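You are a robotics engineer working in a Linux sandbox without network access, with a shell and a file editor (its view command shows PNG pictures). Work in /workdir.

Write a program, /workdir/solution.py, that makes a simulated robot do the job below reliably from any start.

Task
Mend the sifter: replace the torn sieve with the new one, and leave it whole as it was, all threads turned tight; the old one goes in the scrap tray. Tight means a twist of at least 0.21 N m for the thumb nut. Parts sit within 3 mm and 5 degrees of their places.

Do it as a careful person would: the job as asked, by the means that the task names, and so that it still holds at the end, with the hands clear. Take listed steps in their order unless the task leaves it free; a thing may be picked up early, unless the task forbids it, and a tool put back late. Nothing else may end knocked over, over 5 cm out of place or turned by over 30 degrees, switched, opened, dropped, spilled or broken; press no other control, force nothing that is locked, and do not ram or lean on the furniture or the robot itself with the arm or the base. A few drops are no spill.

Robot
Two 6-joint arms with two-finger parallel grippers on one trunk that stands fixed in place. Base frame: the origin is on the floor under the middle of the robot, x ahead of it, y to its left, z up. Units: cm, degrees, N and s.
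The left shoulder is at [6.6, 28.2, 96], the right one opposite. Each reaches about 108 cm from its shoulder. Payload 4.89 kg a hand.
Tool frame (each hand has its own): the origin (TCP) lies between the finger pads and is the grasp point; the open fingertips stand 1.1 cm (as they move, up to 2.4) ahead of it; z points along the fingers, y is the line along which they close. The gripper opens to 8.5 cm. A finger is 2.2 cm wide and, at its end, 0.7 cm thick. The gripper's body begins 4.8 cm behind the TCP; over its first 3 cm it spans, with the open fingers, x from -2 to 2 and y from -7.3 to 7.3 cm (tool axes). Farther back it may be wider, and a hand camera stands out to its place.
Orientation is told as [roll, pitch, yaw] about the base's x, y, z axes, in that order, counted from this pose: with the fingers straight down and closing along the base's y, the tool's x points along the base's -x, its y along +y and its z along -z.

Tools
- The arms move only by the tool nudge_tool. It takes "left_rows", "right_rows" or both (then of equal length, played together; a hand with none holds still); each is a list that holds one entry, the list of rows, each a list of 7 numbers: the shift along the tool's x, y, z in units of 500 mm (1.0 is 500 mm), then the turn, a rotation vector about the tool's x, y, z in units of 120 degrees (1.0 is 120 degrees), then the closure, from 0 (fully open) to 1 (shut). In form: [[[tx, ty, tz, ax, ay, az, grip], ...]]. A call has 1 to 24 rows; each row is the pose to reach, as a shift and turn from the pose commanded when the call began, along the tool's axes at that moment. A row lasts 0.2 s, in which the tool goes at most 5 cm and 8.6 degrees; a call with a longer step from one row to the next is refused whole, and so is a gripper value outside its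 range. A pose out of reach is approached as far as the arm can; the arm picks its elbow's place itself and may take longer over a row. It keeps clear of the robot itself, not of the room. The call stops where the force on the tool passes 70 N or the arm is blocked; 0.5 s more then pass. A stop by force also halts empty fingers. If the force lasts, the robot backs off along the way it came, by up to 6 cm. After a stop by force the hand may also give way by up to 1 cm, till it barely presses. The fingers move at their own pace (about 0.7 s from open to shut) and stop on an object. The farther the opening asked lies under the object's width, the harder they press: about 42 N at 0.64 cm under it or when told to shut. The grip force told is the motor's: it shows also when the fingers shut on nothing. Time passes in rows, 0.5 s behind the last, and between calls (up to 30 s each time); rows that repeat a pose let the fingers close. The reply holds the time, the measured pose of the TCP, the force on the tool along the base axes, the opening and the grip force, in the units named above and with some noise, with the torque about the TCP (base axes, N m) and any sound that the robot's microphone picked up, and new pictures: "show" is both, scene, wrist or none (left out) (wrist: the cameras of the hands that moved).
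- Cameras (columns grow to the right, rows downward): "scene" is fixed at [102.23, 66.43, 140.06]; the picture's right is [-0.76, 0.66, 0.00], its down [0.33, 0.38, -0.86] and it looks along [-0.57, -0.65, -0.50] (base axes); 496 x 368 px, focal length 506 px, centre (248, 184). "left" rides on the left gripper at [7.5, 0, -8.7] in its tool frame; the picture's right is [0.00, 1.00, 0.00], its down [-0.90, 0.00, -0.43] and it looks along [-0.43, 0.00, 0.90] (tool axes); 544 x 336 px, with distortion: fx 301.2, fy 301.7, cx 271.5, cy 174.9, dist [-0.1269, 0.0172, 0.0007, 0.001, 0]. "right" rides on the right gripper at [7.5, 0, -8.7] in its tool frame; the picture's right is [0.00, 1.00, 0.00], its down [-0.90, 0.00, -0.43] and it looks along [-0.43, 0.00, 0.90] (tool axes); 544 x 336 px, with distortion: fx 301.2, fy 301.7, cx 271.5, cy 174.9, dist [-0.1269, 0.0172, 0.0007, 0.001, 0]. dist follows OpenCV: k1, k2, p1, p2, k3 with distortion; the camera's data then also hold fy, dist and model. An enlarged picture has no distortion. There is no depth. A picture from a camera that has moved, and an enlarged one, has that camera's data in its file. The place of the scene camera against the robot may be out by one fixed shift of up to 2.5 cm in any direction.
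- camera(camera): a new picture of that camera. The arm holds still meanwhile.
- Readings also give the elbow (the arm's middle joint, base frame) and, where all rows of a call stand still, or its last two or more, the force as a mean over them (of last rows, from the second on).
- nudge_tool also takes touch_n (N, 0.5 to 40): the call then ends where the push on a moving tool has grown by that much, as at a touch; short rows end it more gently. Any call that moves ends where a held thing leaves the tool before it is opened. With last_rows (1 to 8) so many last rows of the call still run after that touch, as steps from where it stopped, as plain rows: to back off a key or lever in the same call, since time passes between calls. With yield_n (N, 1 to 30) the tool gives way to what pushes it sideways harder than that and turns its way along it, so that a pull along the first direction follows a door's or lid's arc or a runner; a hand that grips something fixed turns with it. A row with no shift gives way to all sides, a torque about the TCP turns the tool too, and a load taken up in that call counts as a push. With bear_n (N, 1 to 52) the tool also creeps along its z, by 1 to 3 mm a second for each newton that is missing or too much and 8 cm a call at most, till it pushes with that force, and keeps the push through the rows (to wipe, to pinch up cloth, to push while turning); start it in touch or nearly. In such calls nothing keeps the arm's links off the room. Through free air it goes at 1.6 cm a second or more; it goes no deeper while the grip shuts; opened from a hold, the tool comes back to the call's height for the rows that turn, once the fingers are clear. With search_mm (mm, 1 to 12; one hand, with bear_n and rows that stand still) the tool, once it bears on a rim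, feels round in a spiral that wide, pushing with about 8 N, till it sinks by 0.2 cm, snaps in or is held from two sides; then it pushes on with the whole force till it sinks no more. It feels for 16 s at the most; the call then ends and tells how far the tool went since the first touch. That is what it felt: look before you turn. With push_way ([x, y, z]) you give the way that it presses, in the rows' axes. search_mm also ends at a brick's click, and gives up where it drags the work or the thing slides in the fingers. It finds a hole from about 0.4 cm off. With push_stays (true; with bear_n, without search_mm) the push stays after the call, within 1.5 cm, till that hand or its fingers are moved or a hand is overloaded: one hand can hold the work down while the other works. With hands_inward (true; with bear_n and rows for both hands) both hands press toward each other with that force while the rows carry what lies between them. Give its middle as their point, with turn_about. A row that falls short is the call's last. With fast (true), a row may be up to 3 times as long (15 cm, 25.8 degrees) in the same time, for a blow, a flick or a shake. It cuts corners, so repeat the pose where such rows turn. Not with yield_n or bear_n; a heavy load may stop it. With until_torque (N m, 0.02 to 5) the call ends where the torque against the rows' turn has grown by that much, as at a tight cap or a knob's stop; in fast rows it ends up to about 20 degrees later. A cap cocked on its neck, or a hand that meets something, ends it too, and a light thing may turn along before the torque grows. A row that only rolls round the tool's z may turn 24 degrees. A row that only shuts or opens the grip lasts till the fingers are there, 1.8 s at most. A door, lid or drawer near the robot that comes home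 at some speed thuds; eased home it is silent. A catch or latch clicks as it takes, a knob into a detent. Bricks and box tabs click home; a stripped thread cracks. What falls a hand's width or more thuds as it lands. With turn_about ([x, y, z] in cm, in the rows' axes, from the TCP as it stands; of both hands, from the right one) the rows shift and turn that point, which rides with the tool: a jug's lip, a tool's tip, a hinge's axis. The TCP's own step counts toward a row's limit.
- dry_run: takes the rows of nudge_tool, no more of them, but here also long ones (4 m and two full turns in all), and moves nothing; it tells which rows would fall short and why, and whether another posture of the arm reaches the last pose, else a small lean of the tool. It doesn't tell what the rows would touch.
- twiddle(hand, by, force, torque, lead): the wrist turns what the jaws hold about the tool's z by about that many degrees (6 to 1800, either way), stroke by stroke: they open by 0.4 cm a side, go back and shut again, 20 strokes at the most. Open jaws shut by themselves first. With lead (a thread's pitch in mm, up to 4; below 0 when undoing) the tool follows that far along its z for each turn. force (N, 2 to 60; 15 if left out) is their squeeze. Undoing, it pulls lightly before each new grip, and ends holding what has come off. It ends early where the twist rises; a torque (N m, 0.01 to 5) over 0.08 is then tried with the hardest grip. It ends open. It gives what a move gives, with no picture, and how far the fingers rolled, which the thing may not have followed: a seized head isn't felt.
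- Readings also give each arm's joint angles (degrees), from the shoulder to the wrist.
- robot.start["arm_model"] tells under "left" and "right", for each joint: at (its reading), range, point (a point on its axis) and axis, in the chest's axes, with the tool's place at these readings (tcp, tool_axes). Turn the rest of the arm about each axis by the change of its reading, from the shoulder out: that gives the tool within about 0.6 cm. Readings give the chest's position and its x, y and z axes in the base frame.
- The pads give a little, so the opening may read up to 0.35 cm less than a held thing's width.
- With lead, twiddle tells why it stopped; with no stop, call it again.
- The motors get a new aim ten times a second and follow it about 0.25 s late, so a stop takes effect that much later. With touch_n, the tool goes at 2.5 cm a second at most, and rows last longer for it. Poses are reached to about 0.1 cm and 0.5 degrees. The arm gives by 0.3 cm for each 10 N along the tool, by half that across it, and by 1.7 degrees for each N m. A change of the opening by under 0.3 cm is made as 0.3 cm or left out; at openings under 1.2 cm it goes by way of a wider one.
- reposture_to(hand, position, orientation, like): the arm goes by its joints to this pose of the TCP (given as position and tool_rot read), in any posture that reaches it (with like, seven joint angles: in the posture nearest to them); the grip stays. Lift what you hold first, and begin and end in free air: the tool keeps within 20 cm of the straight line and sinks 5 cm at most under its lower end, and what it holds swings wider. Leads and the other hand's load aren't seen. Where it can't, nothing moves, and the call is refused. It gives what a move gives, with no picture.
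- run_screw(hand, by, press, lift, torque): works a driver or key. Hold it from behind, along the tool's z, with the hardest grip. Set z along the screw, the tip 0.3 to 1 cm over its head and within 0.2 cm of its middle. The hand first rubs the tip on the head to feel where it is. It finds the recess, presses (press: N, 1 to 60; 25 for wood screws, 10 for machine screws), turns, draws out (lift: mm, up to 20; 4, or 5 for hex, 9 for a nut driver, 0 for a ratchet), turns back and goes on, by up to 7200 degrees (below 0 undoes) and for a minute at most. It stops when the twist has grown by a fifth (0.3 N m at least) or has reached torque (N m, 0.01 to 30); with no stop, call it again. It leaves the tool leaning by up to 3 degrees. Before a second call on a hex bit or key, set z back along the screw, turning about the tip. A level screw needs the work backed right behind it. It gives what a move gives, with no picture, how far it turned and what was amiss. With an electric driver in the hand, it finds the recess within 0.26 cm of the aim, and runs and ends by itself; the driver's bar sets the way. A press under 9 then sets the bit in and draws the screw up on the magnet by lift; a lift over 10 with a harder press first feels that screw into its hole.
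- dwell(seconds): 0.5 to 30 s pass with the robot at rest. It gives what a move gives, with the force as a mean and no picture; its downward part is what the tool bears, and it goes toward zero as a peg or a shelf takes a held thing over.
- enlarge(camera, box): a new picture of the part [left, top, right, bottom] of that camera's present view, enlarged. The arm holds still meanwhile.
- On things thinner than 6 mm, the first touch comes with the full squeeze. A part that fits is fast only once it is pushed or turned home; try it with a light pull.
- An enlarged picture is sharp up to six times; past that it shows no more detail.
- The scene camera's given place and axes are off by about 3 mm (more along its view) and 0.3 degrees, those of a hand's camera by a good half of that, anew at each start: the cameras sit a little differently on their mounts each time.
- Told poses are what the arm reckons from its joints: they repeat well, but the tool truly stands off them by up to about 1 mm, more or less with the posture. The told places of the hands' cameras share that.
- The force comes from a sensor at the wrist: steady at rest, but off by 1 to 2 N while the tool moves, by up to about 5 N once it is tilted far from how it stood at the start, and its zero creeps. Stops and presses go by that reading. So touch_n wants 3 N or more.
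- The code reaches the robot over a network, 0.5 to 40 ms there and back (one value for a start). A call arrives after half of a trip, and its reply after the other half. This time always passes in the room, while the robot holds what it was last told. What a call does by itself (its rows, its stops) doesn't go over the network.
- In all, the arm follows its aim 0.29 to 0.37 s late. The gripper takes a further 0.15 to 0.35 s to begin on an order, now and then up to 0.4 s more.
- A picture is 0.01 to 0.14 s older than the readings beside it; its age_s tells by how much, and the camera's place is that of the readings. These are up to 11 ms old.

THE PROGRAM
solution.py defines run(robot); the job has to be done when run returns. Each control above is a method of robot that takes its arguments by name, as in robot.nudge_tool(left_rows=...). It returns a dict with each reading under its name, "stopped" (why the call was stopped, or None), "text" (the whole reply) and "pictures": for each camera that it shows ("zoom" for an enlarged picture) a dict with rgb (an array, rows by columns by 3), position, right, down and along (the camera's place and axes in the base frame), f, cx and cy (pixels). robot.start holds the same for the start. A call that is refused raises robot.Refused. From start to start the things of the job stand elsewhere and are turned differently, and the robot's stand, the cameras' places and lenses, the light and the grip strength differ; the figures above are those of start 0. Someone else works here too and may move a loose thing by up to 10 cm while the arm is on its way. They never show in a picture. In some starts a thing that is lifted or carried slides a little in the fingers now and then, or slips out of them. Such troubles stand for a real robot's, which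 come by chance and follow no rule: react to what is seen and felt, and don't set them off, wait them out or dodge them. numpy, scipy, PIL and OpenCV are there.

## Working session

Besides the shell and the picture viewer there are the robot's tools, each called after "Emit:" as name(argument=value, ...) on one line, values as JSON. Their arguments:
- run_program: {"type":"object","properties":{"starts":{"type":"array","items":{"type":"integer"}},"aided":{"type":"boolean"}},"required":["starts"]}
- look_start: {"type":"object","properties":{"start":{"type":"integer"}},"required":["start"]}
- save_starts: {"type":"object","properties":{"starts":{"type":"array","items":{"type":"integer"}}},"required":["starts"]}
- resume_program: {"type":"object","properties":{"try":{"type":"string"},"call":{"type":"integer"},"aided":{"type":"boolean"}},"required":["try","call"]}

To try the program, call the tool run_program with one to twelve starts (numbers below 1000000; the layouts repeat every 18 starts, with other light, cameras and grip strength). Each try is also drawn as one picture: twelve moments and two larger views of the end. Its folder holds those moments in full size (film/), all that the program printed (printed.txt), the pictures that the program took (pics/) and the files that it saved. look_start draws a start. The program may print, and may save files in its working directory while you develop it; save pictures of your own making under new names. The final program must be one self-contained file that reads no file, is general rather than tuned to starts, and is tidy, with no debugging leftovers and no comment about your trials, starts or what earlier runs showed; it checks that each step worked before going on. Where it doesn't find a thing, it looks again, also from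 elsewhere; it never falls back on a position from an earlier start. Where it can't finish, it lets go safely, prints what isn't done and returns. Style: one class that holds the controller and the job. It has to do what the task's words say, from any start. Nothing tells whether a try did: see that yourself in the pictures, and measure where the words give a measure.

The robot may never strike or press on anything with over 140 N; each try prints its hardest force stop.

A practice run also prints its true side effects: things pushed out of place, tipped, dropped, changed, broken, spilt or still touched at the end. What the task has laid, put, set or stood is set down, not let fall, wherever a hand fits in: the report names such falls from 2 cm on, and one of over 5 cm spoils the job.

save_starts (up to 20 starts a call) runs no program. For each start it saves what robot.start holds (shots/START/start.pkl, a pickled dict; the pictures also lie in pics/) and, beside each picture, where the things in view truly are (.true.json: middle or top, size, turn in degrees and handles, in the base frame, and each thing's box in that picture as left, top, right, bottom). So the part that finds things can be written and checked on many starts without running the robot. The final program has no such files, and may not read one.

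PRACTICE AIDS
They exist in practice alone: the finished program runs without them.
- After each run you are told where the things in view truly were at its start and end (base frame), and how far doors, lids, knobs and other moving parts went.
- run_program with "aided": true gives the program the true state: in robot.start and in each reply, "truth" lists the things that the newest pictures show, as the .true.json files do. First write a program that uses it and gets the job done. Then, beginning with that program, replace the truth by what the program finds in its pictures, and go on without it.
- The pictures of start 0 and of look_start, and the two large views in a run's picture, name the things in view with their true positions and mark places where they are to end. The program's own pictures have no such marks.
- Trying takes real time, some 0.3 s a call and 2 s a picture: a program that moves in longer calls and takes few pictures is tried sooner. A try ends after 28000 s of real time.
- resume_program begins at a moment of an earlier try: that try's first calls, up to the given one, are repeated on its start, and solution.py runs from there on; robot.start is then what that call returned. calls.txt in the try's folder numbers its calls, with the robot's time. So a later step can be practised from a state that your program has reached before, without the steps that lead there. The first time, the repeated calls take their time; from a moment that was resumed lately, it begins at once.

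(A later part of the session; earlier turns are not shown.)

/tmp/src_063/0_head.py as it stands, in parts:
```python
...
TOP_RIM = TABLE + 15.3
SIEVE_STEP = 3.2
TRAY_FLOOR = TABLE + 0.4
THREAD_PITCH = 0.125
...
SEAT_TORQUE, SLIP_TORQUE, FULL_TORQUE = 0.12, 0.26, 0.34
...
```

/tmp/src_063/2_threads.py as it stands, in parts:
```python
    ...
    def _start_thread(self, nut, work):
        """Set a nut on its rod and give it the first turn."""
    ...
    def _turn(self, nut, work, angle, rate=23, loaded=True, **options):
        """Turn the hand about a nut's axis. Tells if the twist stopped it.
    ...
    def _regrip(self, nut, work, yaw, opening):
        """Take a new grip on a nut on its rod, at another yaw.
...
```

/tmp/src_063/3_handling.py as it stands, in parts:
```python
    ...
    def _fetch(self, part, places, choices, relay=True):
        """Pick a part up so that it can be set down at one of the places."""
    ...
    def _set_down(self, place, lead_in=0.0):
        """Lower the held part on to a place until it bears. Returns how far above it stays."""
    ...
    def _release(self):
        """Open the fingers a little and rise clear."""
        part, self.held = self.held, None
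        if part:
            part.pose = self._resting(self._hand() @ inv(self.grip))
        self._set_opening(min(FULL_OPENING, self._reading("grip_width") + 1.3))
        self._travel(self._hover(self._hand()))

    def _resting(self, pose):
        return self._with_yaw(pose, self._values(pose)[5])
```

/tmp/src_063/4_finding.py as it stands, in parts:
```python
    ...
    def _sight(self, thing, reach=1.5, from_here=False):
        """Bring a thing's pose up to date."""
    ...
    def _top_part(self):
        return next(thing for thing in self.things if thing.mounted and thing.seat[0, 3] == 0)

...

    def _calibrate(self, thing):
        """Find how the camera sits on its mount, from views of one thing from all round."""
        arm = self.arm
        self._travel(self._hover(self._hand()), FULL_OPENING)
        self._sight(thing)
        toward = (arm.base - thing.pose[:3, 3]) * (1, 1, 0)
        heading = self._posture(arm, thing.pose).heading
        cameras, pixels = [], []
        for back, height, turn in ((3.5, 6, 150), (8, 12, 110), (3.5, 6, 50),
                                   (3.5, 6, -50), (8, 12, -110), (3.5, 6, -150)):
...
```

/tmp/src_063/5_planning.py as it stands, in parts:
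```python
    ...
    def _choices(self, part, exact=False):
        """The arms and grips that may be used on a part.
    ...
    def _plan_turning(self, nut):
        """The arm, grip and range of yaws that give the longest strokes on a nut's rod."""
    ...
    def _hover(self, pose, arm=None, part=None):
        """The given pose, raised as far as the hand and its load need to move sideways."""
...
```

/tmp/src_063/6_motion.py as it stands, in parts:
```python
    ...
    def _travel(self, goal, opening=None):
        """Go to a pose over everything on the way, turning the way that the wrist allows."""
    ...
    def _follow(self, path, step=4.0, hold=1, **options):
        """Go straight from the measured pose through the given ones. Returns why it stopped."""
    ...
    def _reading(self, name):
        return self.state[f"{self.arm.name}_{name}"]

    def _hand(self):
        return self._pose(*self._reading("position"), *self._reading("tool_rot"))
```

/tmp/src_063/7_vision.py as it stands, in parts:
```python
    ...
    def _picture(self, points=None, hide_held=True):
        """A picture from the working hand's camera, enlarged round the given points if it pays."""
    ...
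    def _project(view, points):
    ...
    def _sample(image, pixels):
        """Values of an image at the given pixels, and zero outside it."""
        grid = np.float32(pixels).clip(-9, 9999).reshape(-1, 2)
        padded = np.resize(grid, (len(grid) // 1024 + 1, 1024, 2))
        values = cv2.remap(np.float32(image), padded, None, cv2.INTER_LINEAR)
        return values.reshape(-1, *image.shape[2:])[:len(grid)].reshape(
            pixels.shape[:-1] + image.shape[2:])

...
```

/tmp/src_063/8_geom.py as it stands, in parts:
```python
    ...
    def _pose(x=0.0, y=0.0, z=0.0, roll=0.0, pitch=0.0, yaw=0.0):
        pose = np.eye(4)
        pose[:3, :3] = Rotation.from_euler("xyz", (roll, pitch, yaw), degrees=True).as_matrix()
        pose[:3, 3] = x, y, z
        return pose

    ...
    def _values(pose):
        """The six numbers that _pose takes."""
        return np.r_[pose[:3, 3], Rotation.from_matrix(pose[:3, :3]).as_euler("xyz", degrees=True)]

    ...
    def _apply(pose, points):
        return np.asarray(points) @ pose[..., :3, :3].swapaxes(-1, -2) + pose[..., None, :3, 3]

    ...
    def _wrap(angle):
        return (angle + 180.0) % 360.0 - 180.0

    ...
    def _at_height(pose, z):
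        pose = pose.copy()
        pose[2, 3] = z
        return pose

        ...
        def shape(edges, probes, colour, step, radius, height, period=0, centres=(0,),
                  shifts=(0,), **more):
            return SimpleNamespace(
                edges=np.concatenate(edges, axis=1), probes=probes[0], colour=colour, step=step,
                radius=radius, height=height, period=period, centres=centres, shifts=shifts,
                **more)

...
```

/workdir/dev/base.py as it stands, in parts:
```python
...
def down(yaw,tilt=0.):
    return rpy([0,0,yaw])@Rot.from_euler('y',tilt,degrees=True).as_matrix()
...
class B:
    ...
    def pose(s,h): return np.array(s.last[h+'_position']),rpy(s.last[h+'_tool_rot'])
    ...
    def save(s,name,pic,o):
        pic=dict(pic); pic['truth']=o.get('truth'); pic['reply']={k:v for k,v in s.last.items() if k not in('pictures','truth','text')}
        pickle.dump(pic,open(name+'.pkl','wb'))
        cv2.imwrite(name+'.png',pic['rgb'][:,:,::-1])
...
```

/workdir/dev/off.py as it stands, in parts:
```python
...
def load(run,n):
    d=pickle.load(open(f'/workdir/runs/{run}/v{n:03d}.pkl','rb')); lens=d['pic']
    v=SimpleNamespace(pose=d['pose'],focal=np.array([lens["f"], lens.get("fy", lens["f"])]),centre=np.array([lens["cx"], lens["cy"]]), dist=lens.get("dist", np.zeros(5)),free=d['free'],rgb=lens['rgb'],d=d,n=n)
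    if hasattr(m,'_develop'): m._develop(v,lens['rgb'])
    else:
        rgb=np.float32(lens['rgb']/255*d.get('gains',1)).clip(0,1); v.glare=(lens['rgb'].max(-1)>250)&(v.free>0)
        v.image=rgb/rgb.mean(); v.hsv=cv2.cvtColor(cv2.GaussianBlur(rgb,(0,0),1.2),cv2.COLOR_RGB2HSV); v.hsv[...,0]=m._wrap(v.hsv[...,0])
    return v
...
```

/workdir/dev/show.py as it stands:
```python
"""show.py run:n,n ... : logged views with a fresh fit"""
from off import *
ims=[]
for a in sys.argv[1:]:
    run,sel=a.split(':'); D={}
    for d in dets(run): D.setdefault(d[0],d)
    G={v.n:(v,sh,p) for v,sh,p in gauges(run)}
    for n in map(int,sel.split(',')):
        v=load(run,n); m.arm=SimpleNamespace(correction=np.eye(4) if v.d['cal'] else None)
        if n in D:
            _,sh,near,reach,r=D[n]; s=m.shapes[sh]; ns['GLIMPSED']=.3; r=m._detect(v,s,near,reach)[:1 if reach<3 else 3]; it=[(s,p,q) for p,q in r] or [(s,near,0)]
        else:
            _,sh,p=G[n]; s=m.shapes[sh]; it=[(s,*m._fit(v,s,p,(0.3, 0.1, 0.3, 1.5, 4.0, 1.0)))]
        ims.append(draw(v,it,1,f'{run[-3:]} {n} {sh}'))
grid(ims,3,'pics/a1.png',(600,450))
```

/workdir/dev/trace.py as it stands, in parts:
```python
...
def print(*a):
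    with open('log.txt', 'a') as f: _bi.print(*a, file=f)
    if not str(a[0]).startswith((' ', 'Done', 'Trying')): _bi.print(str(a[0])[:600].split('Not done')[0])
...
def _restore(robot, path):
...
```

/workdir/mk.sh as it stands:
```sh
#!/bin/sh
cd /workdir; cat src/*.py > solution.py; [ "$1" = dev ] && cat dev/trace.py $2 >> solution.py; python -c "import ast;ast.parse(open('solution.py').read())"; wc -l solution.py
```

Emit:
resume_program(try="063_start9010", call=579, aided=true)

```text
start 9010: the program ran to its end; ended at 1300 s after 152 calls; force stops 0; side effects: none; picture: runs/070_start9010/film.png
truly, at the start (base frame, cm): sifter stand middle [68.3, 19.0, 86.0], turned -4.0 degrees; sieve pan middle [68.3, 19.0, 79.7], turned -4.0 degrees; blue sieve middle [68.3, 19.0, 82.9], turned -4.0 degrees; new sieve middle [58.0, 35.9, 77.9], turned -125.0 degrees; red sieve middle [68.3, 19.0, 89.3], turned -4.0 degrees; sieve lid middle [68.3, 19.0, 92.2], turned -4.0 degrees; clamp bar middle [68.3, 19.0, 94.4], turned -4.0 degrees; thumb nut middle [60.3, 19.6, 95.9], turned -4.0 degrees; thumb nut middle [76.3, 18.4, 95.9], turned -4.0 degrees; torn sieve middle [68.3, 19.0, 86.1], turned -4.0 degrees; scrap tray top [83.4, -1.4, 76.4], turned -45.0 degrees
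truly, at the end (base frame, cm): sifter stand middle [68.2, 19.3, 86.0], turned -5.0 degrees; sieve pan middle [68.2, 19.4, 79.7], turned -5.0 degrees; blue sieve middle [68.2, 19.4, 82.9], turned -5.0 degrees; new sieve middle [68.2, 19.4, 86.1], turned -127.0 degrees; red sieve middle [68.2, 19.4, 89.3], turned -5.0 degrees; sieve lid middle [68.2, 19.5, 92.2], turned -4.0 degrees; clamp bar middle [68.2, 19.3, 94.5], turned -5.0 degrees; thumb nut middle [60.2, 19.9, 96.0], turned 99.0 degrees; thumb nut middle [76.2, 18.7, 95.9], turned -113.0 degrees; torn sieve middle [83.3, -1.3, 78.3], turned -36.0 degrees; scrap tray top [83.4, -1.4, 76.4], turned -45.0 degrees; scrap tray middle [83.4, -1.4, 77.5], turned -45.0 degrees; oval steel dish middle [99.2, 19.3, 76.8], turned 53.0 degrees; dropper bottle middle [112.8, 17.3, 77.2], turned 126.0 degrees; incense stick middle [105.4, 47.7, 85.4], turned 45.0 degrees
first nut end=0 (stand -5) loosened +0
  thr 0.12 pre -0.01 hand -1 True rel +0 stand -5 T -0.10
  thr 0.17 pre 0.02 hand -1 True rel +0 stand -5 T -0.18
  thr 0.21 pre 0.01 hand -3 True rel -2 stand -5 T -0.12
  thr 0.26 pre -0.04 hand -5 True rel -7 stand -5 T -0.04
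  thr 0.30 pre -0.08 hand -8 True rel -14 stand -5 T -0.07
  thr 0.34 pre -0.10 hand -8 True rel -20 stand -5 T -0.24
  thr 0.42 pre -0.08 hand -3 True rel -22 stand -5 T -0.09
second nut end=0 (stand -5) loosened +0
  thr 0.12 pre 0.05 hand -0 True rel +0 stand -5 T -0.03
  thr 0.17 pre 0.05 hand -0 True rel -1 stand -5 T -0.14
  thr 0.21 pre 0.00 hand -1 True rel -2 stand -5 T -0.20
  thr 0.26 pre -0.05 hand -0 True rel -2 stand -5 T -0.13
  thr 0.30 pre -0.02 hand -1 True rel -4 stand -5 T -0.13
  thr 0.34 pre 0.04 hand -0 True rel -4 stand -5 T -0.15
  thr 0.42 pre 0.12 hand -0 True rel -5 stand -5 T -0.05
```

```bash
cd /workdir && cat > /tmp/x_nobar.py <<'EOF'


def run(robot):
    m = _restore(robot, '/workdir/runs/055_start8040/ck178.pkl'); m.knocks = 0
    nut = m.nuts[0]
    def rel():
        tr = m.robot.camera(camera='scene')['truth'] + m.robot.camera(camera=m.arm.name)['truth']
        s = [x for x in tr if x['name'] == 'sifter stand'][0]
        k = min([x for x in tr if x['name'] == 'thumb nut'], key=lambda x: math.dist(x['centre'][:2], nut.pose[:2, 3]))
        return m._wrap(k['yaw'] - s['yaw']), k['centre'][2]
    work = m._plan_turning(nut)
    m._start_thread(nut, work)
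    for k in range(12):
        m._regrip(nut, work, work.high, nut.shape.squeeze)
        st = m._turn(nut, work, -work.span if k < 5 else -120, 23 if k < 5 else 6, until_torque=SEAT_TORQUE)
        _bi.print(k, st, '%.2f' % nut.pose[2, 3], rel(), m._reading('ft_torque')[2])
    m._release()
EOF
./mk.sh dev /tmp/x_nobar.py
```

```text
1545 solution.py
```

Emit:
resume_program(try="055_start8040", call=178, aided=true)

```text
start 8040: the program ran to its end; ended at 515 s after 126 calls; force stops 0; side effects: none; picture: runs/071_start8040/film.png
truly, at the start (base frame, cm): sifter stand middle [75.9, 15.8, 86.0], turned -59.0 degrees; sieve pan middle [75.9, 15.8, 79.7], turned -59.0 degrees; blue sieve middle [75.9, 15.8, 82.9], turned -59.0 degrees; new sieve middle [63.8, 34.9, 77.9], turned -14.0 degrees; red sieve middle [75.9, 15.8, 89.3], turned -59.0 degrees; sieve lid middle [75.9, 15.8, 92.2], turned -59.0 degrees; clamp bar middle [75.9, 15.8, 94.4], turned -59.0 degrees; thumb nut middle [71.7, 22.7, 95.9], turned -59.0 degrees; thumb nut middle [80.0, 9.0, 95.9], turned -59.0 degrees; torn sieve middle [75.9, 15.8, 86.1], turned -59.0 degrees; scrap tray top [94.0, -12.0, 76.4], turned -45.0 degrees
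truly, at the end (base frame, cm): sifter stand middle [75.6, 16.1, 86.0], turned -57.0 degrees; sieve pan middle [75.6, 16.1, 79.7], turned -57.0 degrees; blue sieve middle [75.6, 16.1, 82.9], turned -57.0 degrees; new sieve middle [63.8, 34.9, 77.9], turned -14.0 degrees; red sieve middle [75.6, 16.1, 89.3], turned -57.0 degrees; sieve lid middle [75.6, 16.1, 92.2], turned -57.0 degrees; clamp bar middle [68.0, -1.0, 76.7], turned -60.0 degrees; thumb nut middle [71.2, 22.8, 95.9], turned 63.0 degrees; thumb nut middle [57.0, 17.0, 76.8], turned 18.0 degrees; torn sieve middle [75.6, 16.1, 86.1], turned -57.0 degrees; scrap tray top [94.0, -12.0, 76.4], turned -45.0 degrees
0 False 97.25 (157.0, 96.5) 0.04
1 False 97.14 (-163.0, 96.4) 0.03
2 False 97.03 (-123.0, 96.2) 0.04
3 False 96.92 (-84.0, 96.1) 0.04
4 False 96.81 (-44.0, 96.0) 0.03
5 False 96.77 (-164.0, 96.0) 0.03
6 True 96.74 (124.0, 96.0) -0.14
7 True 96.74 (128.0, 96.0) -0.11
8 True 96.74 (123.0, 96.0) -0.15
9 True 96.74 (127.0, 96.0) -0.11
10 True 96.73 (120.0, 95.9) -0.2
11 True 96.73 (120.0, 95.9) -0.15
```

```bash
cd /workdir && cat > /tmp/phase.py <<'EOF'
import pickle,glob,re,math,sys
wrap=lambda a:(a+180)%360-180
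for d in sorted(glob.glob(sys.argv[1])):
    try: T=pickle.load(open(d+'/trace.pkl','rb'))['truth']; L=open(d+'/log.txt').read()
    except Exception: continue
    ck={m[2]:int(m[1]) for m in re.finditer(r'CK (\d+) (.*)',L)}
    if 'screw the second nut tight' not in ck or 'unscrew the first nut' not in ck or re.search('Trying again to (un)?screw',L): continue
    sy=None; out=[]
    def nuts(lo,hi):
        global sy
        r=[]
        for c,s,t in T:
            for x in t:
                if x['name']=='sifter stand': sy=x['yaw']
            if lo<c<=hi:
                arm=min(('left','right'),key=lambda a:s[a+'_position'][2]); p=s[arm+'_position']
                n=[x for x in t if x['name']=='thumb nut' and math.dist(x['centre'][:2],p[:2])<2.5]
                b=[x for x in t if x['name']=='clamp bar']
                if n: r.append((c,wrap(n[0]['yaw']-sy),n[0]['centre'][2],s[arm+'_tool_rot'][2],n[0]['yaw'],b[0]['centre'][2] if b else 0))
        return r
    for off,on in (((ck['unscrew the first nut'],ck['unscrew the second nut']),(ck['screw the first nut tight'],ck['screw the second nut tight'])),((ck['unscrew the second nut'],ck['take off the clamp bar']),(ck['screw the second nut tight'],9999))):
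        a=nuts(*off); b=nuts(*on)
        rod=[x for x in a if 95<x[2]<97]; held=[x for x in a if x[2]>97.2]; up=[x for x in b if x[2]>97.2]; down=[x for x in b if 95<x[2]<97]
        if not(rod and held and up and down): continue
        out.append('off %4.0f | n-h %4.0f -> %4.0f | on %4.0f z%.1f %4.0f .. seat %4.0f %4.0f z%.1f bar%.1f'%(rod[-1][1],wrap(held[-1][4]-held[-1][3]),wrap(up[-1][4]-up[-1][3]),down[0][1],down[0][2],down[1][1],down[-2][1],down[-1][1],down[-1][2],down[-1][5]))
    print(d[5:].replace('_start',' '),'  ||  '.join(out))
EOF
python /tmp/phase.py 'runs/0[2-5]*' | tail -32
```

```text
Traceback (most recent call last):
  File "/tmp/phase.py", line 22, in <module>
    a=nuts(*off); b=nuts(*on)
  File "/tmp/phase.py", line 16, in nuts
    arm=min(('left','right'),key=lambda a:s[a+'_position'][2]); p=s[arm+'_position']
  File "/tmp/phase.py", line 16, in <lambda>
    arm=min(('left','right'),key=lambda a:s[a+'_position'][2]); p=s[arm+'_position']
                                          ~^^^^^^^^^^^^^^^
KeyError: 'left_position'
```

```bash
cd /workdir && python - <<'EOF'
s=open('/tmp/phase.py').read()
s=s.replace("        for c,s,t in T:\n","        s={}\n        for c,s1,t in T:\n            s={**s,**s1}\n            if not any(k.endswith('_position') for k in s): continue\n").replace("key=lambda a:s[a+'_position'][2]","key=lambda a:s.get(a+'_position',[0,0,999])[2]")
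open('/tmp/phase.py','w').write(s)
EOF
python /tmp/phase.py 'runs/0[2-5]*' | tail -32
```

```text
036 3016 off   79 | n-h  -76 ->  -75 | on   81 z96.7   81 .. seat   94   94 z95.9 bar94.5  ||  off   80 | n-h  -76 ->  -77 | on   79 z96.7   79 .. seat  114  114 z96.0 bar94.5
036 3017 off   78 | n-h  -92 ->  -92 | on   76 z96.7   76 .. seat   84   84 z95.9 bar94.5  ||  off   79 | n-h -127 -> -127 | on   79 z96.7   79 .. seat   89   89 z95.9 bar94.4
036 3019 off   78 | n-h -143 -> -142 | on   81 z96.7   81 .. seat   86   86 z95.9 bar94.4  ||  off   78 | n-h -134 -> -134 | on   77 z96.7   77 .. seat   85   85 z95.9 bar94.4
036 3020 off   79 | n-h -159 -> -160 | on   77 z96.7   77 .. seat   78   78 z95.9 bar94.4  ||  off   80 | n-h -147 -> -148 | on   80 z96.7   80 .. seat   84   84 z95.9 bar94.4
036 3021 off   80 | n-h -147 -> -147 | on   80 z96.7   80 .. seat   86   86 z95.9 bar94.5  ||  off   80 | n-h -136 -> -135 | on   81 z96.7   81 .. seat  115  115 z96.0 bar94.5
036 3022 off   77 | n-h  -76 ->  -75 | on   78 z96.7   78 .. seat   85   85 z95.9 bar94.4  ||  off   78 | n-h  -76 ->  -75 | on   78 z96.7   78 .. seat   83   83 z95.9 bar94.4
037 3018 off   80 | n-h -133 -> -133 | on   79 z96.7   79 .. seat   85   85 z95.9 bar94.4  ||  off   79 | n-h -125 -> -125 | on   82 z96.7   82 .. seat   87   87 z95.9 bar94.4
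037 3020 off   78 | n-h -160 -> -160 | on   77 z96.7   77 .. seat   79   79 z95.9 bar94.5  ||  off   81 | n-h -147 -> -138 | on   89 z96.7   89 .. seat  123  123 z96.0 bar94.5
037 3023 off   81 | n-h -115 -> -115 | on   81 z96.7   81 .. seat  100  100 z95.9 bar94.5  ||  off   74 | n-h  -76 ->  -75 | on   66 z96.7   66 .. seat  102  102 z96.0 bar94.5
037 3024 off   79 | n-h -137 -> -136 | on   81 z96.7   81 .. seat   92   92 z95.9 bar94.5  ||  off   80 | n-h -123 -> -128 | on   73 z96.7   73 .. seat   81   81 z95.9 bar94.4
037 3025 off   77 | n-h  167 ->  167 | on   77 z96.7   77 .. seat   80   80 z95.9 bar94.4  ||  off   78 | n-h  157 ->  157 | on   79 z96.7   79 .. seat   85   85 z95.9 bar94.4
037 3026 off   82 | n-h -128 -> -128 | on   78 z96.7   78 .. seat  114  114 z96.0 bar94.5  ||  off   76 | n-h -123 -> -124 | on   80 z96.7   80 .. seat  110  110 z96.0 bar94.5
037 3027 off   81 | n-h  -74 ->  -75 | on   80 z96.7   80 .. seat   86   86 z95.9 bar94.4  ||  off   73 | n-h  -83 ->  -83 | on   78 z96.7   78 .. seat   75   75 z95.9 bar94.4
037 3029 off   80 | n-h  -96 ->  -97 | on   79 z96.7   79 .. seat   81   81 z95.9 bar94.4  ||  off   78 | n-h  -94 -> -104 | on   69 z96.7   69 .. seat  -54  -54 z95.9 bar94.4
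037 3031 off   78 | n-h -165 -> -164 | on   78 z96.7   78 .. seat  102  102 z95.9 bar94.5  ||  off   82 | n-h -172 -> -172 | on   84 z96.7   84 .. seat  119  119 z96.0 bar94.5
046 3030 off   79 | n-h -166 -> -165 | on   79 z96.7   79 .. seat   85   85 z95.9 bar94.4  ||  off   79 | n-h -179 -> -179 | on   79 z96.7   79 .. seat   85   85 z95.9 bar94.4
046 5006 off   78 | n-h -132 -> -132 | on   78 z96.7   78 .. seat  108  108 z96.0 bar94.5  ||  off   75 | n-h -125 -> -125 | on   74 z96.7   74 .. seat   81   81 z95.9 bar94.5
046 5035 off   77 | n-h -144 -> -144 | on   79 z96.7   79 .. seat   87   87 z95.9 bar94.4  ||  off   79 | n-h -133 -> -134 | on   77 z96.7   77 .. seat   85   85 z95.9 bar94.4
046 5062 off   73 | n-h -175 -> -175 | on   73 z96.7   73 .. seat   72   72 z95.9 bar94.4  ||  off   79 | n-h  177 ->  167 | on   67 z96.7   67 .. seat   73   73 z95.9 bar94.4
046 5067 off   81 | n-h -158 -> -168 | on   71 z96.7   71 .. seat   71   71 z95.9 bar94.4  ||  off   81 | n-h -147 -> -147 | on   82 z96.7   82 .. seat   86   86 z95.9 bar94.4
046 5107 off   77 | n-h -143 -> -142 | on   79 z96.7   79 .. seat   86   86 z95.9 bar94.4  ||  off   79 | n-h -132 -> -132 | on   77 z96.7   77 .. seat   85   85 z95.9 bar94.4
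046 5114 off   81 | n-h -128 -> -135 | on   74 z96.7   74 .. seat   80   80 z95.9 bar94.4  ||  off   78 | n-h -120 -> -120 | on   81 z96.7   81 .. seat   88   88 z95.9 bar94.4
046 5152 off   80 | n-h -166 -> -165 | on   82 z96.7   82 .. seat   84   84 z95.9 bar94.4  ||  off   79 | n-h  177 ->  166 | on   70 z96.7   70 .. seat   80   80 z95.9 bar94.4
048 3033 off   79 | n-h -158 -> -166 | on   73 z96.7   73 .. seat   84   84 z95.9 bar94.4  ||  off   81 | n-h -147 -> -140 | on   89 z96.7   89 .. seat   95   95 z95.9 bar94.4
048 3037 off   78 | n-h -142 -> -141 | on   81 z96.7   81 .. seat   85   85 z95.9 bar94.4  ||  off   78 | n-h -133 -> -134 | on   78 z96.7   78 .. seat   81   81 z95.9 bar94.4
048 3039 off   72 | n-h -155 -> -156 | on   69 z96.7   69 .. seat   79   79 z95.9 bar94.5  ||  off   78 | n-h -137 -> -137 | on   79 z96.7   79 .. seat  113  113 z96.0 bar94.5
048 3040 off   78 | n-h  -76 ->  -77 | on   77 z96.7   77 .. seat   86   86 z95.9 bar94.4  ||  off   79 | n-h  -76 ->  -75 | on   81 z96.9   81 .. seat -155 -155 z95.9 bar94.4
048 3041 off   80 | n-h -117 -> -118 | on   79 z96.7   79 .. seat   98   98 z95.9 bar94.5  ||  off   51 | n-h  -89 ->  -89 | on   51 z96.7   51 .. seat   58   58 z95.9 bar94.5
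048 3042 off   79 | n-h -137 -> -136 | on   80 z96.7   80 .. seat   87   87 z95.9 bar94.5  ||  off   79 | n-h -124 -> -125 | on   79 z96.7   79 .. seat  112  112 z96.0 bar94.5
048 3043 off   77 | n-h  167 ->  166 | on   76 z96.7   76 .. seat  105  105 z95.9 bar94.5  ||  off   78 | n-h  157 ->  158 | on   80 z96.7   80 .. seat  114  114 z96.0 bar94.5
048 3044 off   78 | n-h -131 -> -131 | on   77 z96.7   77 .. seat   85   85 z95.9 bar94.4  ||  off   81 | n-h -119 -> -119 | on   81 z96.7   81 .. seat   87   87 z95.9 bar94.4
051 7018 off   70 | n-h  -83 ->  -78 | on   77 z96.7   77 .. seat  101  101 z95.9 bar94.4  ||  off   81 | n-h  -75 ->  -76 | on   80 z96.7   80 .. seat   85   85 z95.9 bar94.4
```

```bash
cd /workdir && cat > /tmp/stack.py <<'EOF'
import pickle,glob,re,math,sys
wrap=lambda a:(a+180)%360-180
for d in sorted(glob.glob(sys.argv[1])):
    try: T=pickle.load(open(d+'/trace.pkl','rb'))['truth']; L=open(d+'/log.txt').read()
    except Exception: continue
    ck={m[2]:int(m[1]) for m in re.finditer(r'CK (\d+) (.*)',L)}
    if 'screw the second nut tight' not in ck or 'unscrew the first nut' not in ck or re.search('Trying again to (un)?screw',L): continue
    def at(c0):
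        S={}
        for c,s,t in T:
            if c<=c0:
                for x in t:
                    if 'centre' in x: S[x['name']]=x
        f=lambda n:'%d%s'%(round(S[n]['centre'][2]*10)%10,'/'*S[n]['tilt'])
        b,s=S['clamp bar'],S['sifter stand']
        return ''.join(f(n) for n in('new sieve','red sieve','sieve lid','clamp bar')),S
    a,b=ck['screw the first nut tight'],ck['screw the second nut tight']
    S=at(9999)[1]; sy=S['sifter stand']['yaw']
    ns=[x for c,s,t in T[-3:] for x in t if x['name']=='thumb nut']
    n={tuple(round(v) for v in x['centre'][:2]):(wrap(x['yaw']-sy)) for x in ns}
    print(d[5:].replace('_start',' '),'%-7s'*5%tuple(at(c)[0] for c in (a,b-25,b,b+55,9999)),'yaw new %d red %d lid %d'%tuple(wrap(S[k]['yaw']-sy) for k in ('new sieve','red sieve','sieve lid')),[int(v) for v in n.values()])
EOF
python /tmp/stack.py 'runs/0[34][678]*' | tail -32
```

```text
036 3015 1324   1324   1324   1324   1324    yaw new 166 red -1 lid 0 [88, 142]
036 3016 2/5/3/5/2/5/3/52/435  2425   1325    yaw new -123 red -1 lid 0 [93, 114]
036 3017 2435   2435   2425   2424   1324    yaw new 28 red -1 lid 2 [85, 89]
036 3019 1324   1324   1324   1324   1324    yaw new 75 red 0 lid -64 [86, 85]
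036 3020 2425   1324   1324   1324   1324    yaw new 137 red 0 lid -101 [79, 84]
036 3021 2/5/3/52/5/3/52425   1325   1325    yaw new 153 red 0 lid 1 [86, 115]
036 3022 2/535  2/4/3/5/2/4/24 1324   1324    yaw new 139 red 2 lid -1 [85, 83]
037 3018 1324   1324   1324   1324   1324    yaw new -14 red 2 lid 0 [85, 87]
037 3020 2/4/3/52/4/2/52425   1325   1325    yaw new 138 red -57 lid -61 [79, 123]
037 3023 2/5/4/6/2/5/3/6/2/535  2/535  2/4/3/5 yaw new 7 red 4 lid 3 [106, 102]
037 3024 2435   2435   2435   2435   2434    yaw new -113 red -39 lid 0 [92, 81]
037 3025 1325   1324   1324   1324   1324    yaw new -15 red -2 lid 0 [85, 80]
037 3026 2546   2/546  2/535/ 2/435  2435    yaw new 54 red 0 lid 1 [114, 110]
037 3027 2425   1324   1324   1324   1324    yaw new -71 red 2 lid 0 [86, 75]
037 3029 1324   1324   1324   1325   1324    yaw new -15 red 1 lid 0 [82, -54]
037 3031 25/4/5/25/3/5/2/535  2/435  2/4/3/5 yaw new 174 red -3 lid -1 [119, 104]
046 3030 1325   1324   1324   1324   1324    yaw new 89 red 0 lid 98 [85, 84]
046 5006 1325   1325   1325   1325   1325    yaw new 60 red 0 lid 0 [107, 81]
046 5035 1324   1324   1324   1324   1324    yaw new 76 red -1 lid -81 [87, 85]
046 5062 24/3/5 14/2/5 1424   1324   1324    yaw new 178 red 0 lid 0 [73, 73]
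046 5067 1324   1324   1324   1324   1324    yaw new 165 red 2 lid -98 [71, 86]
046 5107 1325   1325   1324   1324   1324    yaw new 77 red 0 lid 0 [86, 85]
046 5114 1324   1324   1324   1324   1324    yaw new 61 red 1 lid -39 [80, 88]
046 5152 14/2/5 1425   1324   1324   1324    yaw new 179 red 1 lid -1 [80, 84]
048 3033 1324   1324   1324   1324   1324    yaw new 166 red -58 lid -101 [83, 95]
048 3037 2435   1424   1324   1324   1324    yaw new 77 red 0 lid 0 [85, 81]
048 3039 2/5/3/5/2/5/3/5/2/4/3/52/4/3/52/4/3/5 yaw new 154 red 2 lid 2 [79, 113]
048 3040 1324   1324   1324   1324   1324    yaw new -137 red -1 lid 78 [86, -155]
048 3041 2/5/3/6/2/5/3/5/2/535  2/535  2/4/3/5 yaw new 7 red 4 lid 4 [98, 58]
048 3042 2/535  2/535  24/3/5 1425   1425    yaw new -117 red -29 lid 1 [88, 112]
048 3043 2/535  2/536  2/535  2/435  2435    yaw new -10 red -1 lid 0 [114, 108]
048 3044 1325   1324   1324   1324   1324    yaw new 60 red 0 lid -1 [85, 87]
```

```bash
cd /workdir && grep -h "turn(.*nut.* -" runs/046_start5006/log.txt | grep -v " 23) " | tail -12 | cut -c1-150; python - <<'EOF'
import pickle,re
d='/workdir/runs/048_start3039'
T=pickle.load(open(d+'/trace.pkl','rb'))['truth']; L=open(d+'/log.txt').read()
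print([ (m[1],m[2]) for m in re.finditer(r'CK (\d+) (put on.*)',L)])
ck={m[2]:int(m[1]) for m in re.finditer(r'CK (\d+) (.*)',L)}
a,b=ck['put on the new sieve'],ck['put on the upper sieve']
print('\n'.join(l[:170] for l in L.split('CK %d'%a)[1].split('CK %d'%b)[0].split('\n') if 'detect' not in l))
for c,s,t in T:
    if b-9<c<=b: print(c,[(x['name'][:4],x['centre'],x['yaw'],x['tilt']) for x in t if x['name'] in('new sieve','blue sieve')])
EOF
```

```text
   800.0 c440 turn(second nut left[-173,147] 319.97) -> False <71.13 13.58 98.77|0.9 -0.5 147.3> F[-0.3, 0.4, 0.7] T0.0 w4.27/0
   811.8 c446 turn(second nut left[-173,147] 320.07) -> False <71.21 13.42 98.45|0.1 -0.1 147.4> F[-0.5, 0.4, 0.6] T0.01 w4.32/0
   823.0 c452 turn(second nut left[-173,147] 319.87) -> False <71.11 13.50 98.32|-0.4 0.0 147.2> F[-1.0, 0.5, 0.5] T0.03 w4.25/0
   834.6 c458 turn(second nut left[-173,147] 319.97) -> False <71.17 13.42 98.21|0.2 0.0 147.2> F[-0.8, 0.5, 0.4] T0.0 w4.27/0
   845.7 c464 turn(second nut left[-173,147] 320.27) -> False <71.22 13.51 98.12|0.1 -0.1 147.7> F[-0.6, 0.4, 0.9] T0.0 w4.32/0
   856.9 c470 turn(second nut left[-173,147] 320.37) -> False <71.14 13.49 98.02|0.1 0.0 147.2> F[-0.6, 0.2, 0.6] T0.0 w4.25/0
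   864.7 c476 turn(second nut left[-173,147] 112.07) -> False <71.24 13.42 97.96|-0.4 0.0 147.4> F[-0.5, 0.5, 0.2] T0.01 w4.27/0
   872.5 c480 turn(second nut left[-173,147] -320.00 6) -> True <71.27 13.42 97.94|-0.1 0.2 45.4> F[0.2, 0.1, 0.5] T-0.12 w3.00/18
   875.4 c482 turn(second nut left[-173,147] 59.90) -> False <71.27 13.41 97.95|0.0 0.1 105.8> F[-0.3, 0.2, 0.4] T0.01 w4.32/0
   882.2 c486 turn(second nut left[-173,147] -47 2) -> True <71.25 13.53 97.98|0.1 0.2 87.9> F[0.0, 0.4, 0.3] T-0.18 w3.00/33
   884.9 c488 turn(second nut left[-173,147] 58.87) -> False <71.26 13.52 97.97|0.2 0.1 147.3> F[-0.3, 0.3, 0.5] T0.01 w4.27/0
   890.9 c492 turn(second nut left[-173,147] -47 2) -> True <71.23 13.41 97.97|0.0 0.1 132.8> F[0.0, 0.9, 0.3] T-0.19 w2.88/33
[('269', 'put on the new sieve'), ('297', 'put on the upper sieve'), ('320', 'put on the lid'), ('343', 'put on the clamp bar')]
 put on the new sieve
   525.0 c273 lower(<57.74 19.56 80.45|0.0 0.0 180.0>) -> -0.01 <57.76 19.62 80.44|0.2 -0.2 179.8> F[0.1, 0.3, 0.1] T0.01 w2.48/0
   526.7 c274 close_on(new sieve 0.00) -> None <57.76 19.61 80.44|0.2 -0.2 179.8> F[0.2, 0.0, 0.1] T-0.01 w0.40/39
   526.7 GAUGE new sieve <-0.04 -0.05 0.03|0.2 -0.2 0.2> q0.64/0.89 w0.40 v62 bias<0.10 0.04 0.04|-0.2 0.2 0.2>
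   533.6 c278 lift() -> None <57.66 19.55 102.16|0.3 -0.2 179.8> F[-0.4, 0.0, -1.5] T-0.03 w0.40/39
   544.3 c285 set_stand(<71.78 5.02 0.00|0.0 0.0 -79.3>) -> None 
   548.8 GAUGE new sieve <0.11 -0.10 -0.03|-0.3 0.2 -0.0> q0.86/0.86 w0.40 v67 
   560.1 c292 lower(<67.12 4.13 88.65|-0.1 -0.0 100.5> 1.50 1.20) -> 0.02 <67.17 4.13 88.67|-0.4 -0.4 100.3> F[-0.5, 0.1, 0.5] T-0.01 w0.40/40
   560.1 GAUGE new sieve <-0.01 -0.04 0.08|0.4 -0.1 0.0> q0.78/0.80 w0.40 v68 
   560.1 c293 set_down(<71.76 4.92 88.10|0.0 0.0 -79.3> 0.70) -> 0.21 <67.17 4.13 88.67|-0.4 -0.4 100.3> F[-0.5, 0.1, 0.5] T-0.01 w0.40/40
   565.4 c296 release() -> None <67.16 4.14 100.27|-0.4 -0.4 100.4> F[-0.5, 0.9, -0.7] T-0.02 w1.68/0
   565.4 c297 confirm(new sieve <71.76 4.92 88.10|0.0 0.0 -79.3> 0.30) -> None 
Done: put on the new sieve
  
289 [('blue', [71.8, 4.9, 83.0], -80.0, 0), ('new ', [71.7, 4.8, 99.7], 77.0, 0)]
290 [('blue', [71.8, 4.9, 83.0], -80.0, 0), ('new ', [71.8, 5.1, 99.6], 77.0, 0)]
291 [('blue', [71.8, 4.9, 83.0], -80.0, 0), ('new ', [71.8, 5.0, 87.7], 77.0, 0)]
292 [('blue', [71.8, 5.0, 82.9], -80.0, 0), ('new ', [71.9, 5.0, 86.2], 77.0, 1)]
293 [('blue', [71.8, 5.0, 82.9], -80.0, 0), ('new ', [71.9, 5.0, 86.2], 77.0, 1)]
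294 [('blue', [71.8, 5.0, 82.9], -80.0, 0), ('new ', [71.9, 5.0, 86.2], 77.0, 1)]
295 [('blue', [71.8, 5.0, 82.9], -80.0, 0), ('new ', [71.9, 5.0, 86.2], 77.0, 1)]
296 [('blue', [71.8, 5.0, 82.9], -80.0, 0), ('new ', [71.9, 5.0, 86.2], 77.0, 1)]
297 [('blue', [71.8, 5.0, 82.9], -80.0, 0), ('new ', [71.9, 5.0, 86.2], 77.0, 1)]
```

```bash
cd /workdir && grep -h "detect\|GAUGE" <(sed -n '/CK 269/,/CK 320/p' runs/048_start3039/log.txt) | cut -c1-110; python dev/show.py 048_start3039:64,67,69,73
```

```text
   520.0 c271 detect(view61 sieve <57.95 24.27 79.90|0.0 0.0 0.0> 1.50 False) -> ((<57.74 24.41 79.90|0.0 0.0 
   526.7 GAUGE new sieve <-0.04 -0.05 0.03|0.2 -0.2 0.2> q0.64/0.89 w0.40 v62 bias<0.10 0.04 0.04|-0.2 0.2 0.2
   539.1 c281 detect(view63 sieve <72.22 4.94 84.90|0.0 0.0 -80.4> 1.50 False) -> ((<71.76 4.91 84.90|0.0 0.0 
   541.5 c283 detect(view64 bare rod <70.89 12.83 96.00|0.0 0.0 -80.4> 1.50 False) -> ((<70.29 12.87 96.00|0.0
   544.3 c285 detect(view65 bare rod <73.55 -2.95 96.00|0.0 0.0 -80.4> 1.50 False) -> ((<73.27 -2.84 96.00|0.0
   546.5 c287 detect(view66 sieve <71.78 5.02 84.90|0.0 0.0 -79.3> 1.50 False) -> ((<71.76 4.92 84.90|0.0 0.0 
   548.8 GAUGE new sieve <0.11 -0.10 -0.03|-0.3 0.2 -0.0> q0.86/0.86 w0.40 v67 
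   560.1 GAUGE new sieve <-0.01 -0.04 0.08|0.4 -0.1 0.0> q0.78/0.80 w0.40 v68 
   565.4 c297 detect(view69 sieve <71.76 4.92 88.10|0.0 0.0 -79.3> 1.50 False) -> ((<71.79 5.04 88.10|0.0 0.0 
   574.5 c300 detect(view70 sieve <82.97 35.85 79.90|0.0 0.0 -60.0> 1.50 False) -> ((<83.06 35.87 79.90|0.0 0.
   580.0 GAUGE upper sieve <-0.03 -0.03 0.02|-0.0 -0.5 0.0> q0.80/0.80 w0.43 v71 bias<-0.06 -0.11 0.08|-0.2 0.
   591.3 c310 detect(view72 sieve <71.79 5.04 88.10|0.0 0.0 -79.3> 1.50 False) -> ((<71.98 5.04 88.10|0.0 0.0 
   593.5 GAUGE upper sieve <-0.01 0.05 0.04|0.5 0.1 0.0> q0.79/0.87 w0.43 v73 
   603.4 GAUGE upper sieve <-0.02 -0.03 0.01|-0.3 0.1 0.0> q0.79/0.88 w0.43 v74 
   608.3 c320 detect(view75 sieve <71.98 5.04 91.30|0.0 0.0 -79.3> 1.50 False) -> ((<72.00 5.02 91.30|0.0 0.0 
```

View /workdir/pics/a1.png

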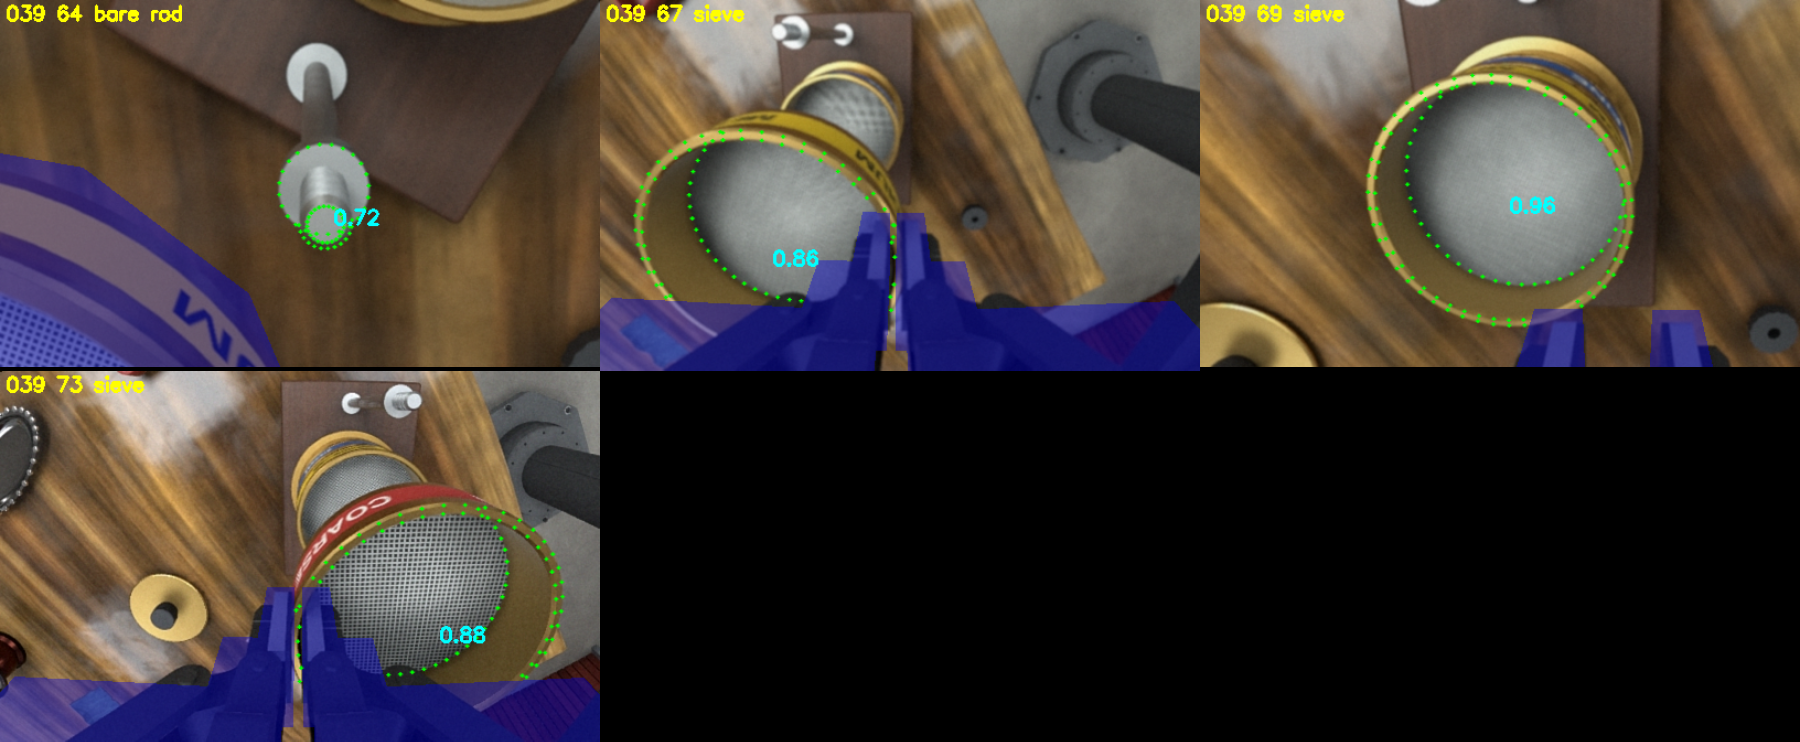

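```bash
cd /workdir && cat dev/ed.py | head -30; python - <<'EOF'
p='/workdir/src/4_finding.py'; s=open(p).read()
old="    def _calibrate(self, thing):\n"
new='''    def _weave(self, sieve):
        """The yaw of the wires in the mesh of a sieve at a pose, give or take eighths of a turn."""
        line = np.linspace(-1.28, 1.28, 256)
        patch = self._apply(self._resting(sieve), np.stack(np.meshgrid(line, line, [-MESH_DEPTH]),
                                                           axis=-1)[:, :, 0])
        view = self._picture(patch[::255, ::255].reshape(-1, 3))
        grey = self._sample(view.image.mean(-1), self._project(view, patch))
        window = np.outer(*[np.hanning(len(line))] * 2)
        spectrum = np.abs(np.fft.fft2((grey - grey.mean()) * window, (1024, 1024)))
        x, y = np.meshgrid(*[np.fft.fftfreq(1024, line[1] - line[0])] * 2)
        peak = np.argmax(spectrum * (np.hypot(x, y) > 3.0))
        self.dbg = (grey, spectrum, np.hypot(x, y).flat[peak], spectrum.flat[peak] / window.sum())
        return self._values(sieve)[5] + math.degrees(math.atan2(y.flat[peak], x.flat[peak]))

'''
s=s.replace(old,new+old); open(p,'w').write(s)
p='/workdir/src/0_head.py'; s=open(p).read()
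s=s.replace("SIEVE_STEP = 3.2\n","SIEVE_STEP, MESH_DEPTH = 3.2, 3.15\n"); open(p,'w').write(s)
EOF
cat > /tmp/x_nest.py <<'EOF'


def run(robot):
    m = _restore(robot, '/workdir/runs/048_start3039/ck269.pkl'); m.knocks = 0
    def tru():
        tr = m.robot.camera(camera='scene')['truth']
        return {x['name'].split()[0] + ('' if 'pan' not in x['name'] else 'pan'): (x['centre'][2], int(x['yaw']), x['tilt']) for x in tr if x['name'] in ('new sieve', 'blue sieve', 'sieve pan')}
    part = m.new; k = [0]
    def weave(p):
        w = m._weave(p); k[0] += 1; np.save('w%d.npy' % k[0], m.dbg[0])
        return '%.1f (mod15 %.1f) f%.1f a%.3f' % (w, w % 15, m.dbg[2], m.dbg[3])
    m._fetch(part, [m.stand @ part.seat], m._choices(part, exact=True))
    m._travel(m._hover(m.stand @ part.seat @ m.grip))
    below = m._top_part(); m._sight(below)
    _bi.print('below', weave(below.pose), 'held', weave(m._hand() @ inv(m.grip)), tru())
    place = m._at_height(below.pose, part.seat[2, 3])
    for d in (0, 2.5, 5, 7.5, 10, 12.5, 15, -5, -7.5):
        p = place @ m._pose(yaw=d)
        m._travel(m._hover(p @ m.grip))
        w = weave(m._hand() @ inv(m.grip))
        r = m._set_down(p, 0.7)
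        z = m._hand()[2, 3]; t = tru(); out = []
        for dz in (0.1, 0.1, 0.1):
            m._follow([m._pose(z=-dz) @ m._hand()], hold=3); out.append('%.2f/%.1f' % (m._hand()[2, 3], m._reading('mean force')[2]))
        _bi.print(d, w, 'r%.2f z%.2f' % (r, z), t, out, tru())
        m._follow([m._pose(z=3) @ m._hand()], 1.0)
EOF
./mk.sh dev /tmp/x_nest.py
```

```text
import glob
def rep(old,new,count=1):
    hits=[(p,open(p).read()) for p in sorted(glob.glob('/workdir/src/*.py'))]
    hits=[(p,s) for p,s in hits if old in s]
    n=sum(s.count(old) for p,s in hits)
    assert n and (count==0 or n==count),(n,old)
    for p,s in hits: open(p,'w').write(s.replace(old,new))
def method(name,new):
    """replace a whole method (with its decorator)"""
    import re
    for p in sorted(glob.glob('/workdir/src/*.py')):
        s=open(p).read()
        m=re.search(r'(    @staticmethod\n)?    def '+name+r'\(.*?(?=\n    @staticmethod\n|\n    def |\n\ndef |\Z)',s,re.S)
        if m:
            tail=s[m.end():]
            new=new.strip('\n')
            body=(new+'\n'+('\n' if not tail else '')) if new else ''
            open(p,'w').write(s[:m.start()]+body+(tail if new else tail[1:])); return
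    raise KeyError(name)
1568 solution.py
```

Emit:
resume_program(try="048_start3039", call=269, aided=true)

```text
start 3039: the program ran to its end; ended at 759 s after 157 calls; force stops 0; side effects: sieve medium is still touched; picture: runs/072_start3039/film.png
truly, at the start (base frame, cm): sifter stand middle [72.0, 5.2, 86.0], turned -81.0 degrees; sieve pan middle [72.0, 5.2, 79.7], turned -81.0 degrees; blue sieve middle [72.0, 5.2, 82.9], turned -81.0 degrees; new sieve middle [57.8, 24.4, 77.9], turned 155.0 degrees; red sieve middle [72.0, 5.2, 89.3], turned -81.0 degrees; sieve lid middle [72.0, 5.2, 92.2], turned -81.0 degrees; clamp bar middle [72.0, 5.2, 94.4], turned -81.0 degrees; thumb nut middle [70.7, 13.1, 95.9], turned -81.0 degrees; thumb nut middle [73.3, -2.7, 95.9], turned -81.0 degrees; torn sieve middle [72.0, 5.2, 86.1], turned -81.0 degrees; scrap tray top [94.0, -12.0, 76.4], turned -45.0 degrees
truly, at the end (base frame, cm): sifter stand middle [71.9, 5.0, 86.0], turned -79.0 degrees; sieve pan middle [71.8, 5.0, 79.7], turned -79.0 degrees; blue sieve middle [71.8, 5.0, 82.9], turned -80.0 degrees; new sieve middle [71.7, 5.0, 88.8], turned 69.0 degrees; red sieve middle [82.9, 35.9, 77.9], turned -60.0 degrees; sieve lid middle [89.9, 24.0, 77.5], turned -59.0 degrees; clamp bar middle [70.8, 30.0, 76.7], turned -30.0 degrees; thumb nut middle [67.8, 23.1, 76.8], turned 5.0 degrees; thumb nut middle [55.9, 14.1, 76.8], turned -37.0 degrees; torn sieve middle [93.8, -12.1, 78.3], turned -55.0 degrees; scrap tray top [94.0, -12.0, 76.4], turned -45.0 degrees; scrap tray middle [94.0, -12.0, 77.5], turned -45.0 degrees
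below -79.9 (mod15 10.1) f15.9 a0.051 held 76.2 (mod15 1.2) f9.5 a0.136 {'sievepan': (79.8, -80, 0), 'blue': (83.0, -80, 0), 'new': (99.6, 166, 1)}
0 -193.2 (mod15 1.8) f9.5 a0.123 r0.17 z88.67 {'sievepan': (79.7, -80, 0), 'blue': (82.9, -80, 0), 'new': (86.2, 77, 1)} ['88.67/1.5', '88.67/2.0', '88.66/4.3'] {'sievepan': (79.7, -79, 0), 'blue': (82.9, -79, 0), 'new': (86.2, 77, 1)}
2.5 -190.6 (mod15 4.4) f9.5 a0.123 r0.13 z88.73 {'sievepan': (79.7, -79, 0), 'blue': (82.9, -79, 0), 'new': (86.2, 79, 0)} ['88.73/2.7', '88.71/4.4', '88.69/4.7'] {'sievepan': (79.7, -79, 0), 'blue': (82.9, -79, 0), 'new': (86.2, 79, 1)}
5 -7.8 (mod15 7.2) f9.5 a0.123 r0.17 z88.66 {'sievepan': (79.7, -79, 0), 'blue': (82.9, -79, 0), 'new': (86.2, 82, 1)} ['88.66/1.6', '88.65/3.5', '88.65/3.9'] {'sievepan': (79.7, -79, 0), 'blue': (82.9, -79, 0), 'new': (86.2, 82, 1)}
7.5 -185.4 (mod15 9.6) f9.5 a0.123 r0.05 z88.67 {'sievepan': (79.7, -79, 0), 'blue': (82.9, -79, 0), 'new': (86.1, 84, 0)} ['88.67/2.5', '88.67/4.7', '88.67/6.7'] {'sievepan': (79.7, -79, 0), 'blue': (82.9, -79, 0), 'new': (86.2, 84, 0)}
10 -183.1 (mod15 11.9) f9.5 a0.123 r0.00 z88.66 {'sievepan': (79.7, -79, 0), 'blue': (82.9, -79, 0), 'new': (86.2, 87, 0)} ['88.65/2.4', '88.65/4.6', '88.65/6.6'] {'sievepan': (79.7, -79, 0), 'blue': (82.9, -79, 0), 'new': (86.1, 87, 0)}
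12.5 -180.6 (mod15 14.4) f9.5 a0.123 r0.30 z88.68 {'sievepan': (79.7, -79, 0), 'blue': (82.9, -79, 0), 'new': (86.2, 90, 0)} ['88.67/1.9', '88.66/2.4', '88.66/4.6'] {'sievepan': (79.7, -79, 0), 'blue': (82.9, -79, 0), 'new': (86.2, 90, 1)}
15 1.8 (mod15 1.8) f9.5 a0.122 r0.05 z88.79 {'sievepan': (79.7, -79, 0), 'blue': (82.9, -79, 0), 'new': (86.2, 92, 1)} ['88.78/2.4', '88.77/4.7', '88.76/4.7'] {'sievepan': (79.7, -79, 0), 'blue': (82.9, -79, 0), 'new': (86.2, 92, 0)}
-5 -17.9 (mod15 12.1) f9.5 a0.123 r0.05 z88.65 {'sievepan': (79.7, -79, 0), 'blue': (82.9, -79, 0), 'new': (86.1, 72, 0)} ['88.65/2.3', '88.65/4.6', '88.65/6.6'] {'sievepan': (79.7, -79, 0), 'blue': (82.9, -79, 0), 'new': (86.1, 72, 0)}
-7.5 -200.2 (mod15 9.8) f9.5 a0.120 r0.10 z88.68 {'sievepan': (79.7, -79, 0), 'blue': (82.9, -80, 0), 'new': (86.2, 69, 0)} ['88.68/2.5', '88.67/4.6', '88.67/5.0'] {'sievepan': (79.7, -79, 0), 'blue': (82.9, -80, 0), 'new': (86.2, 69, 0)}
```

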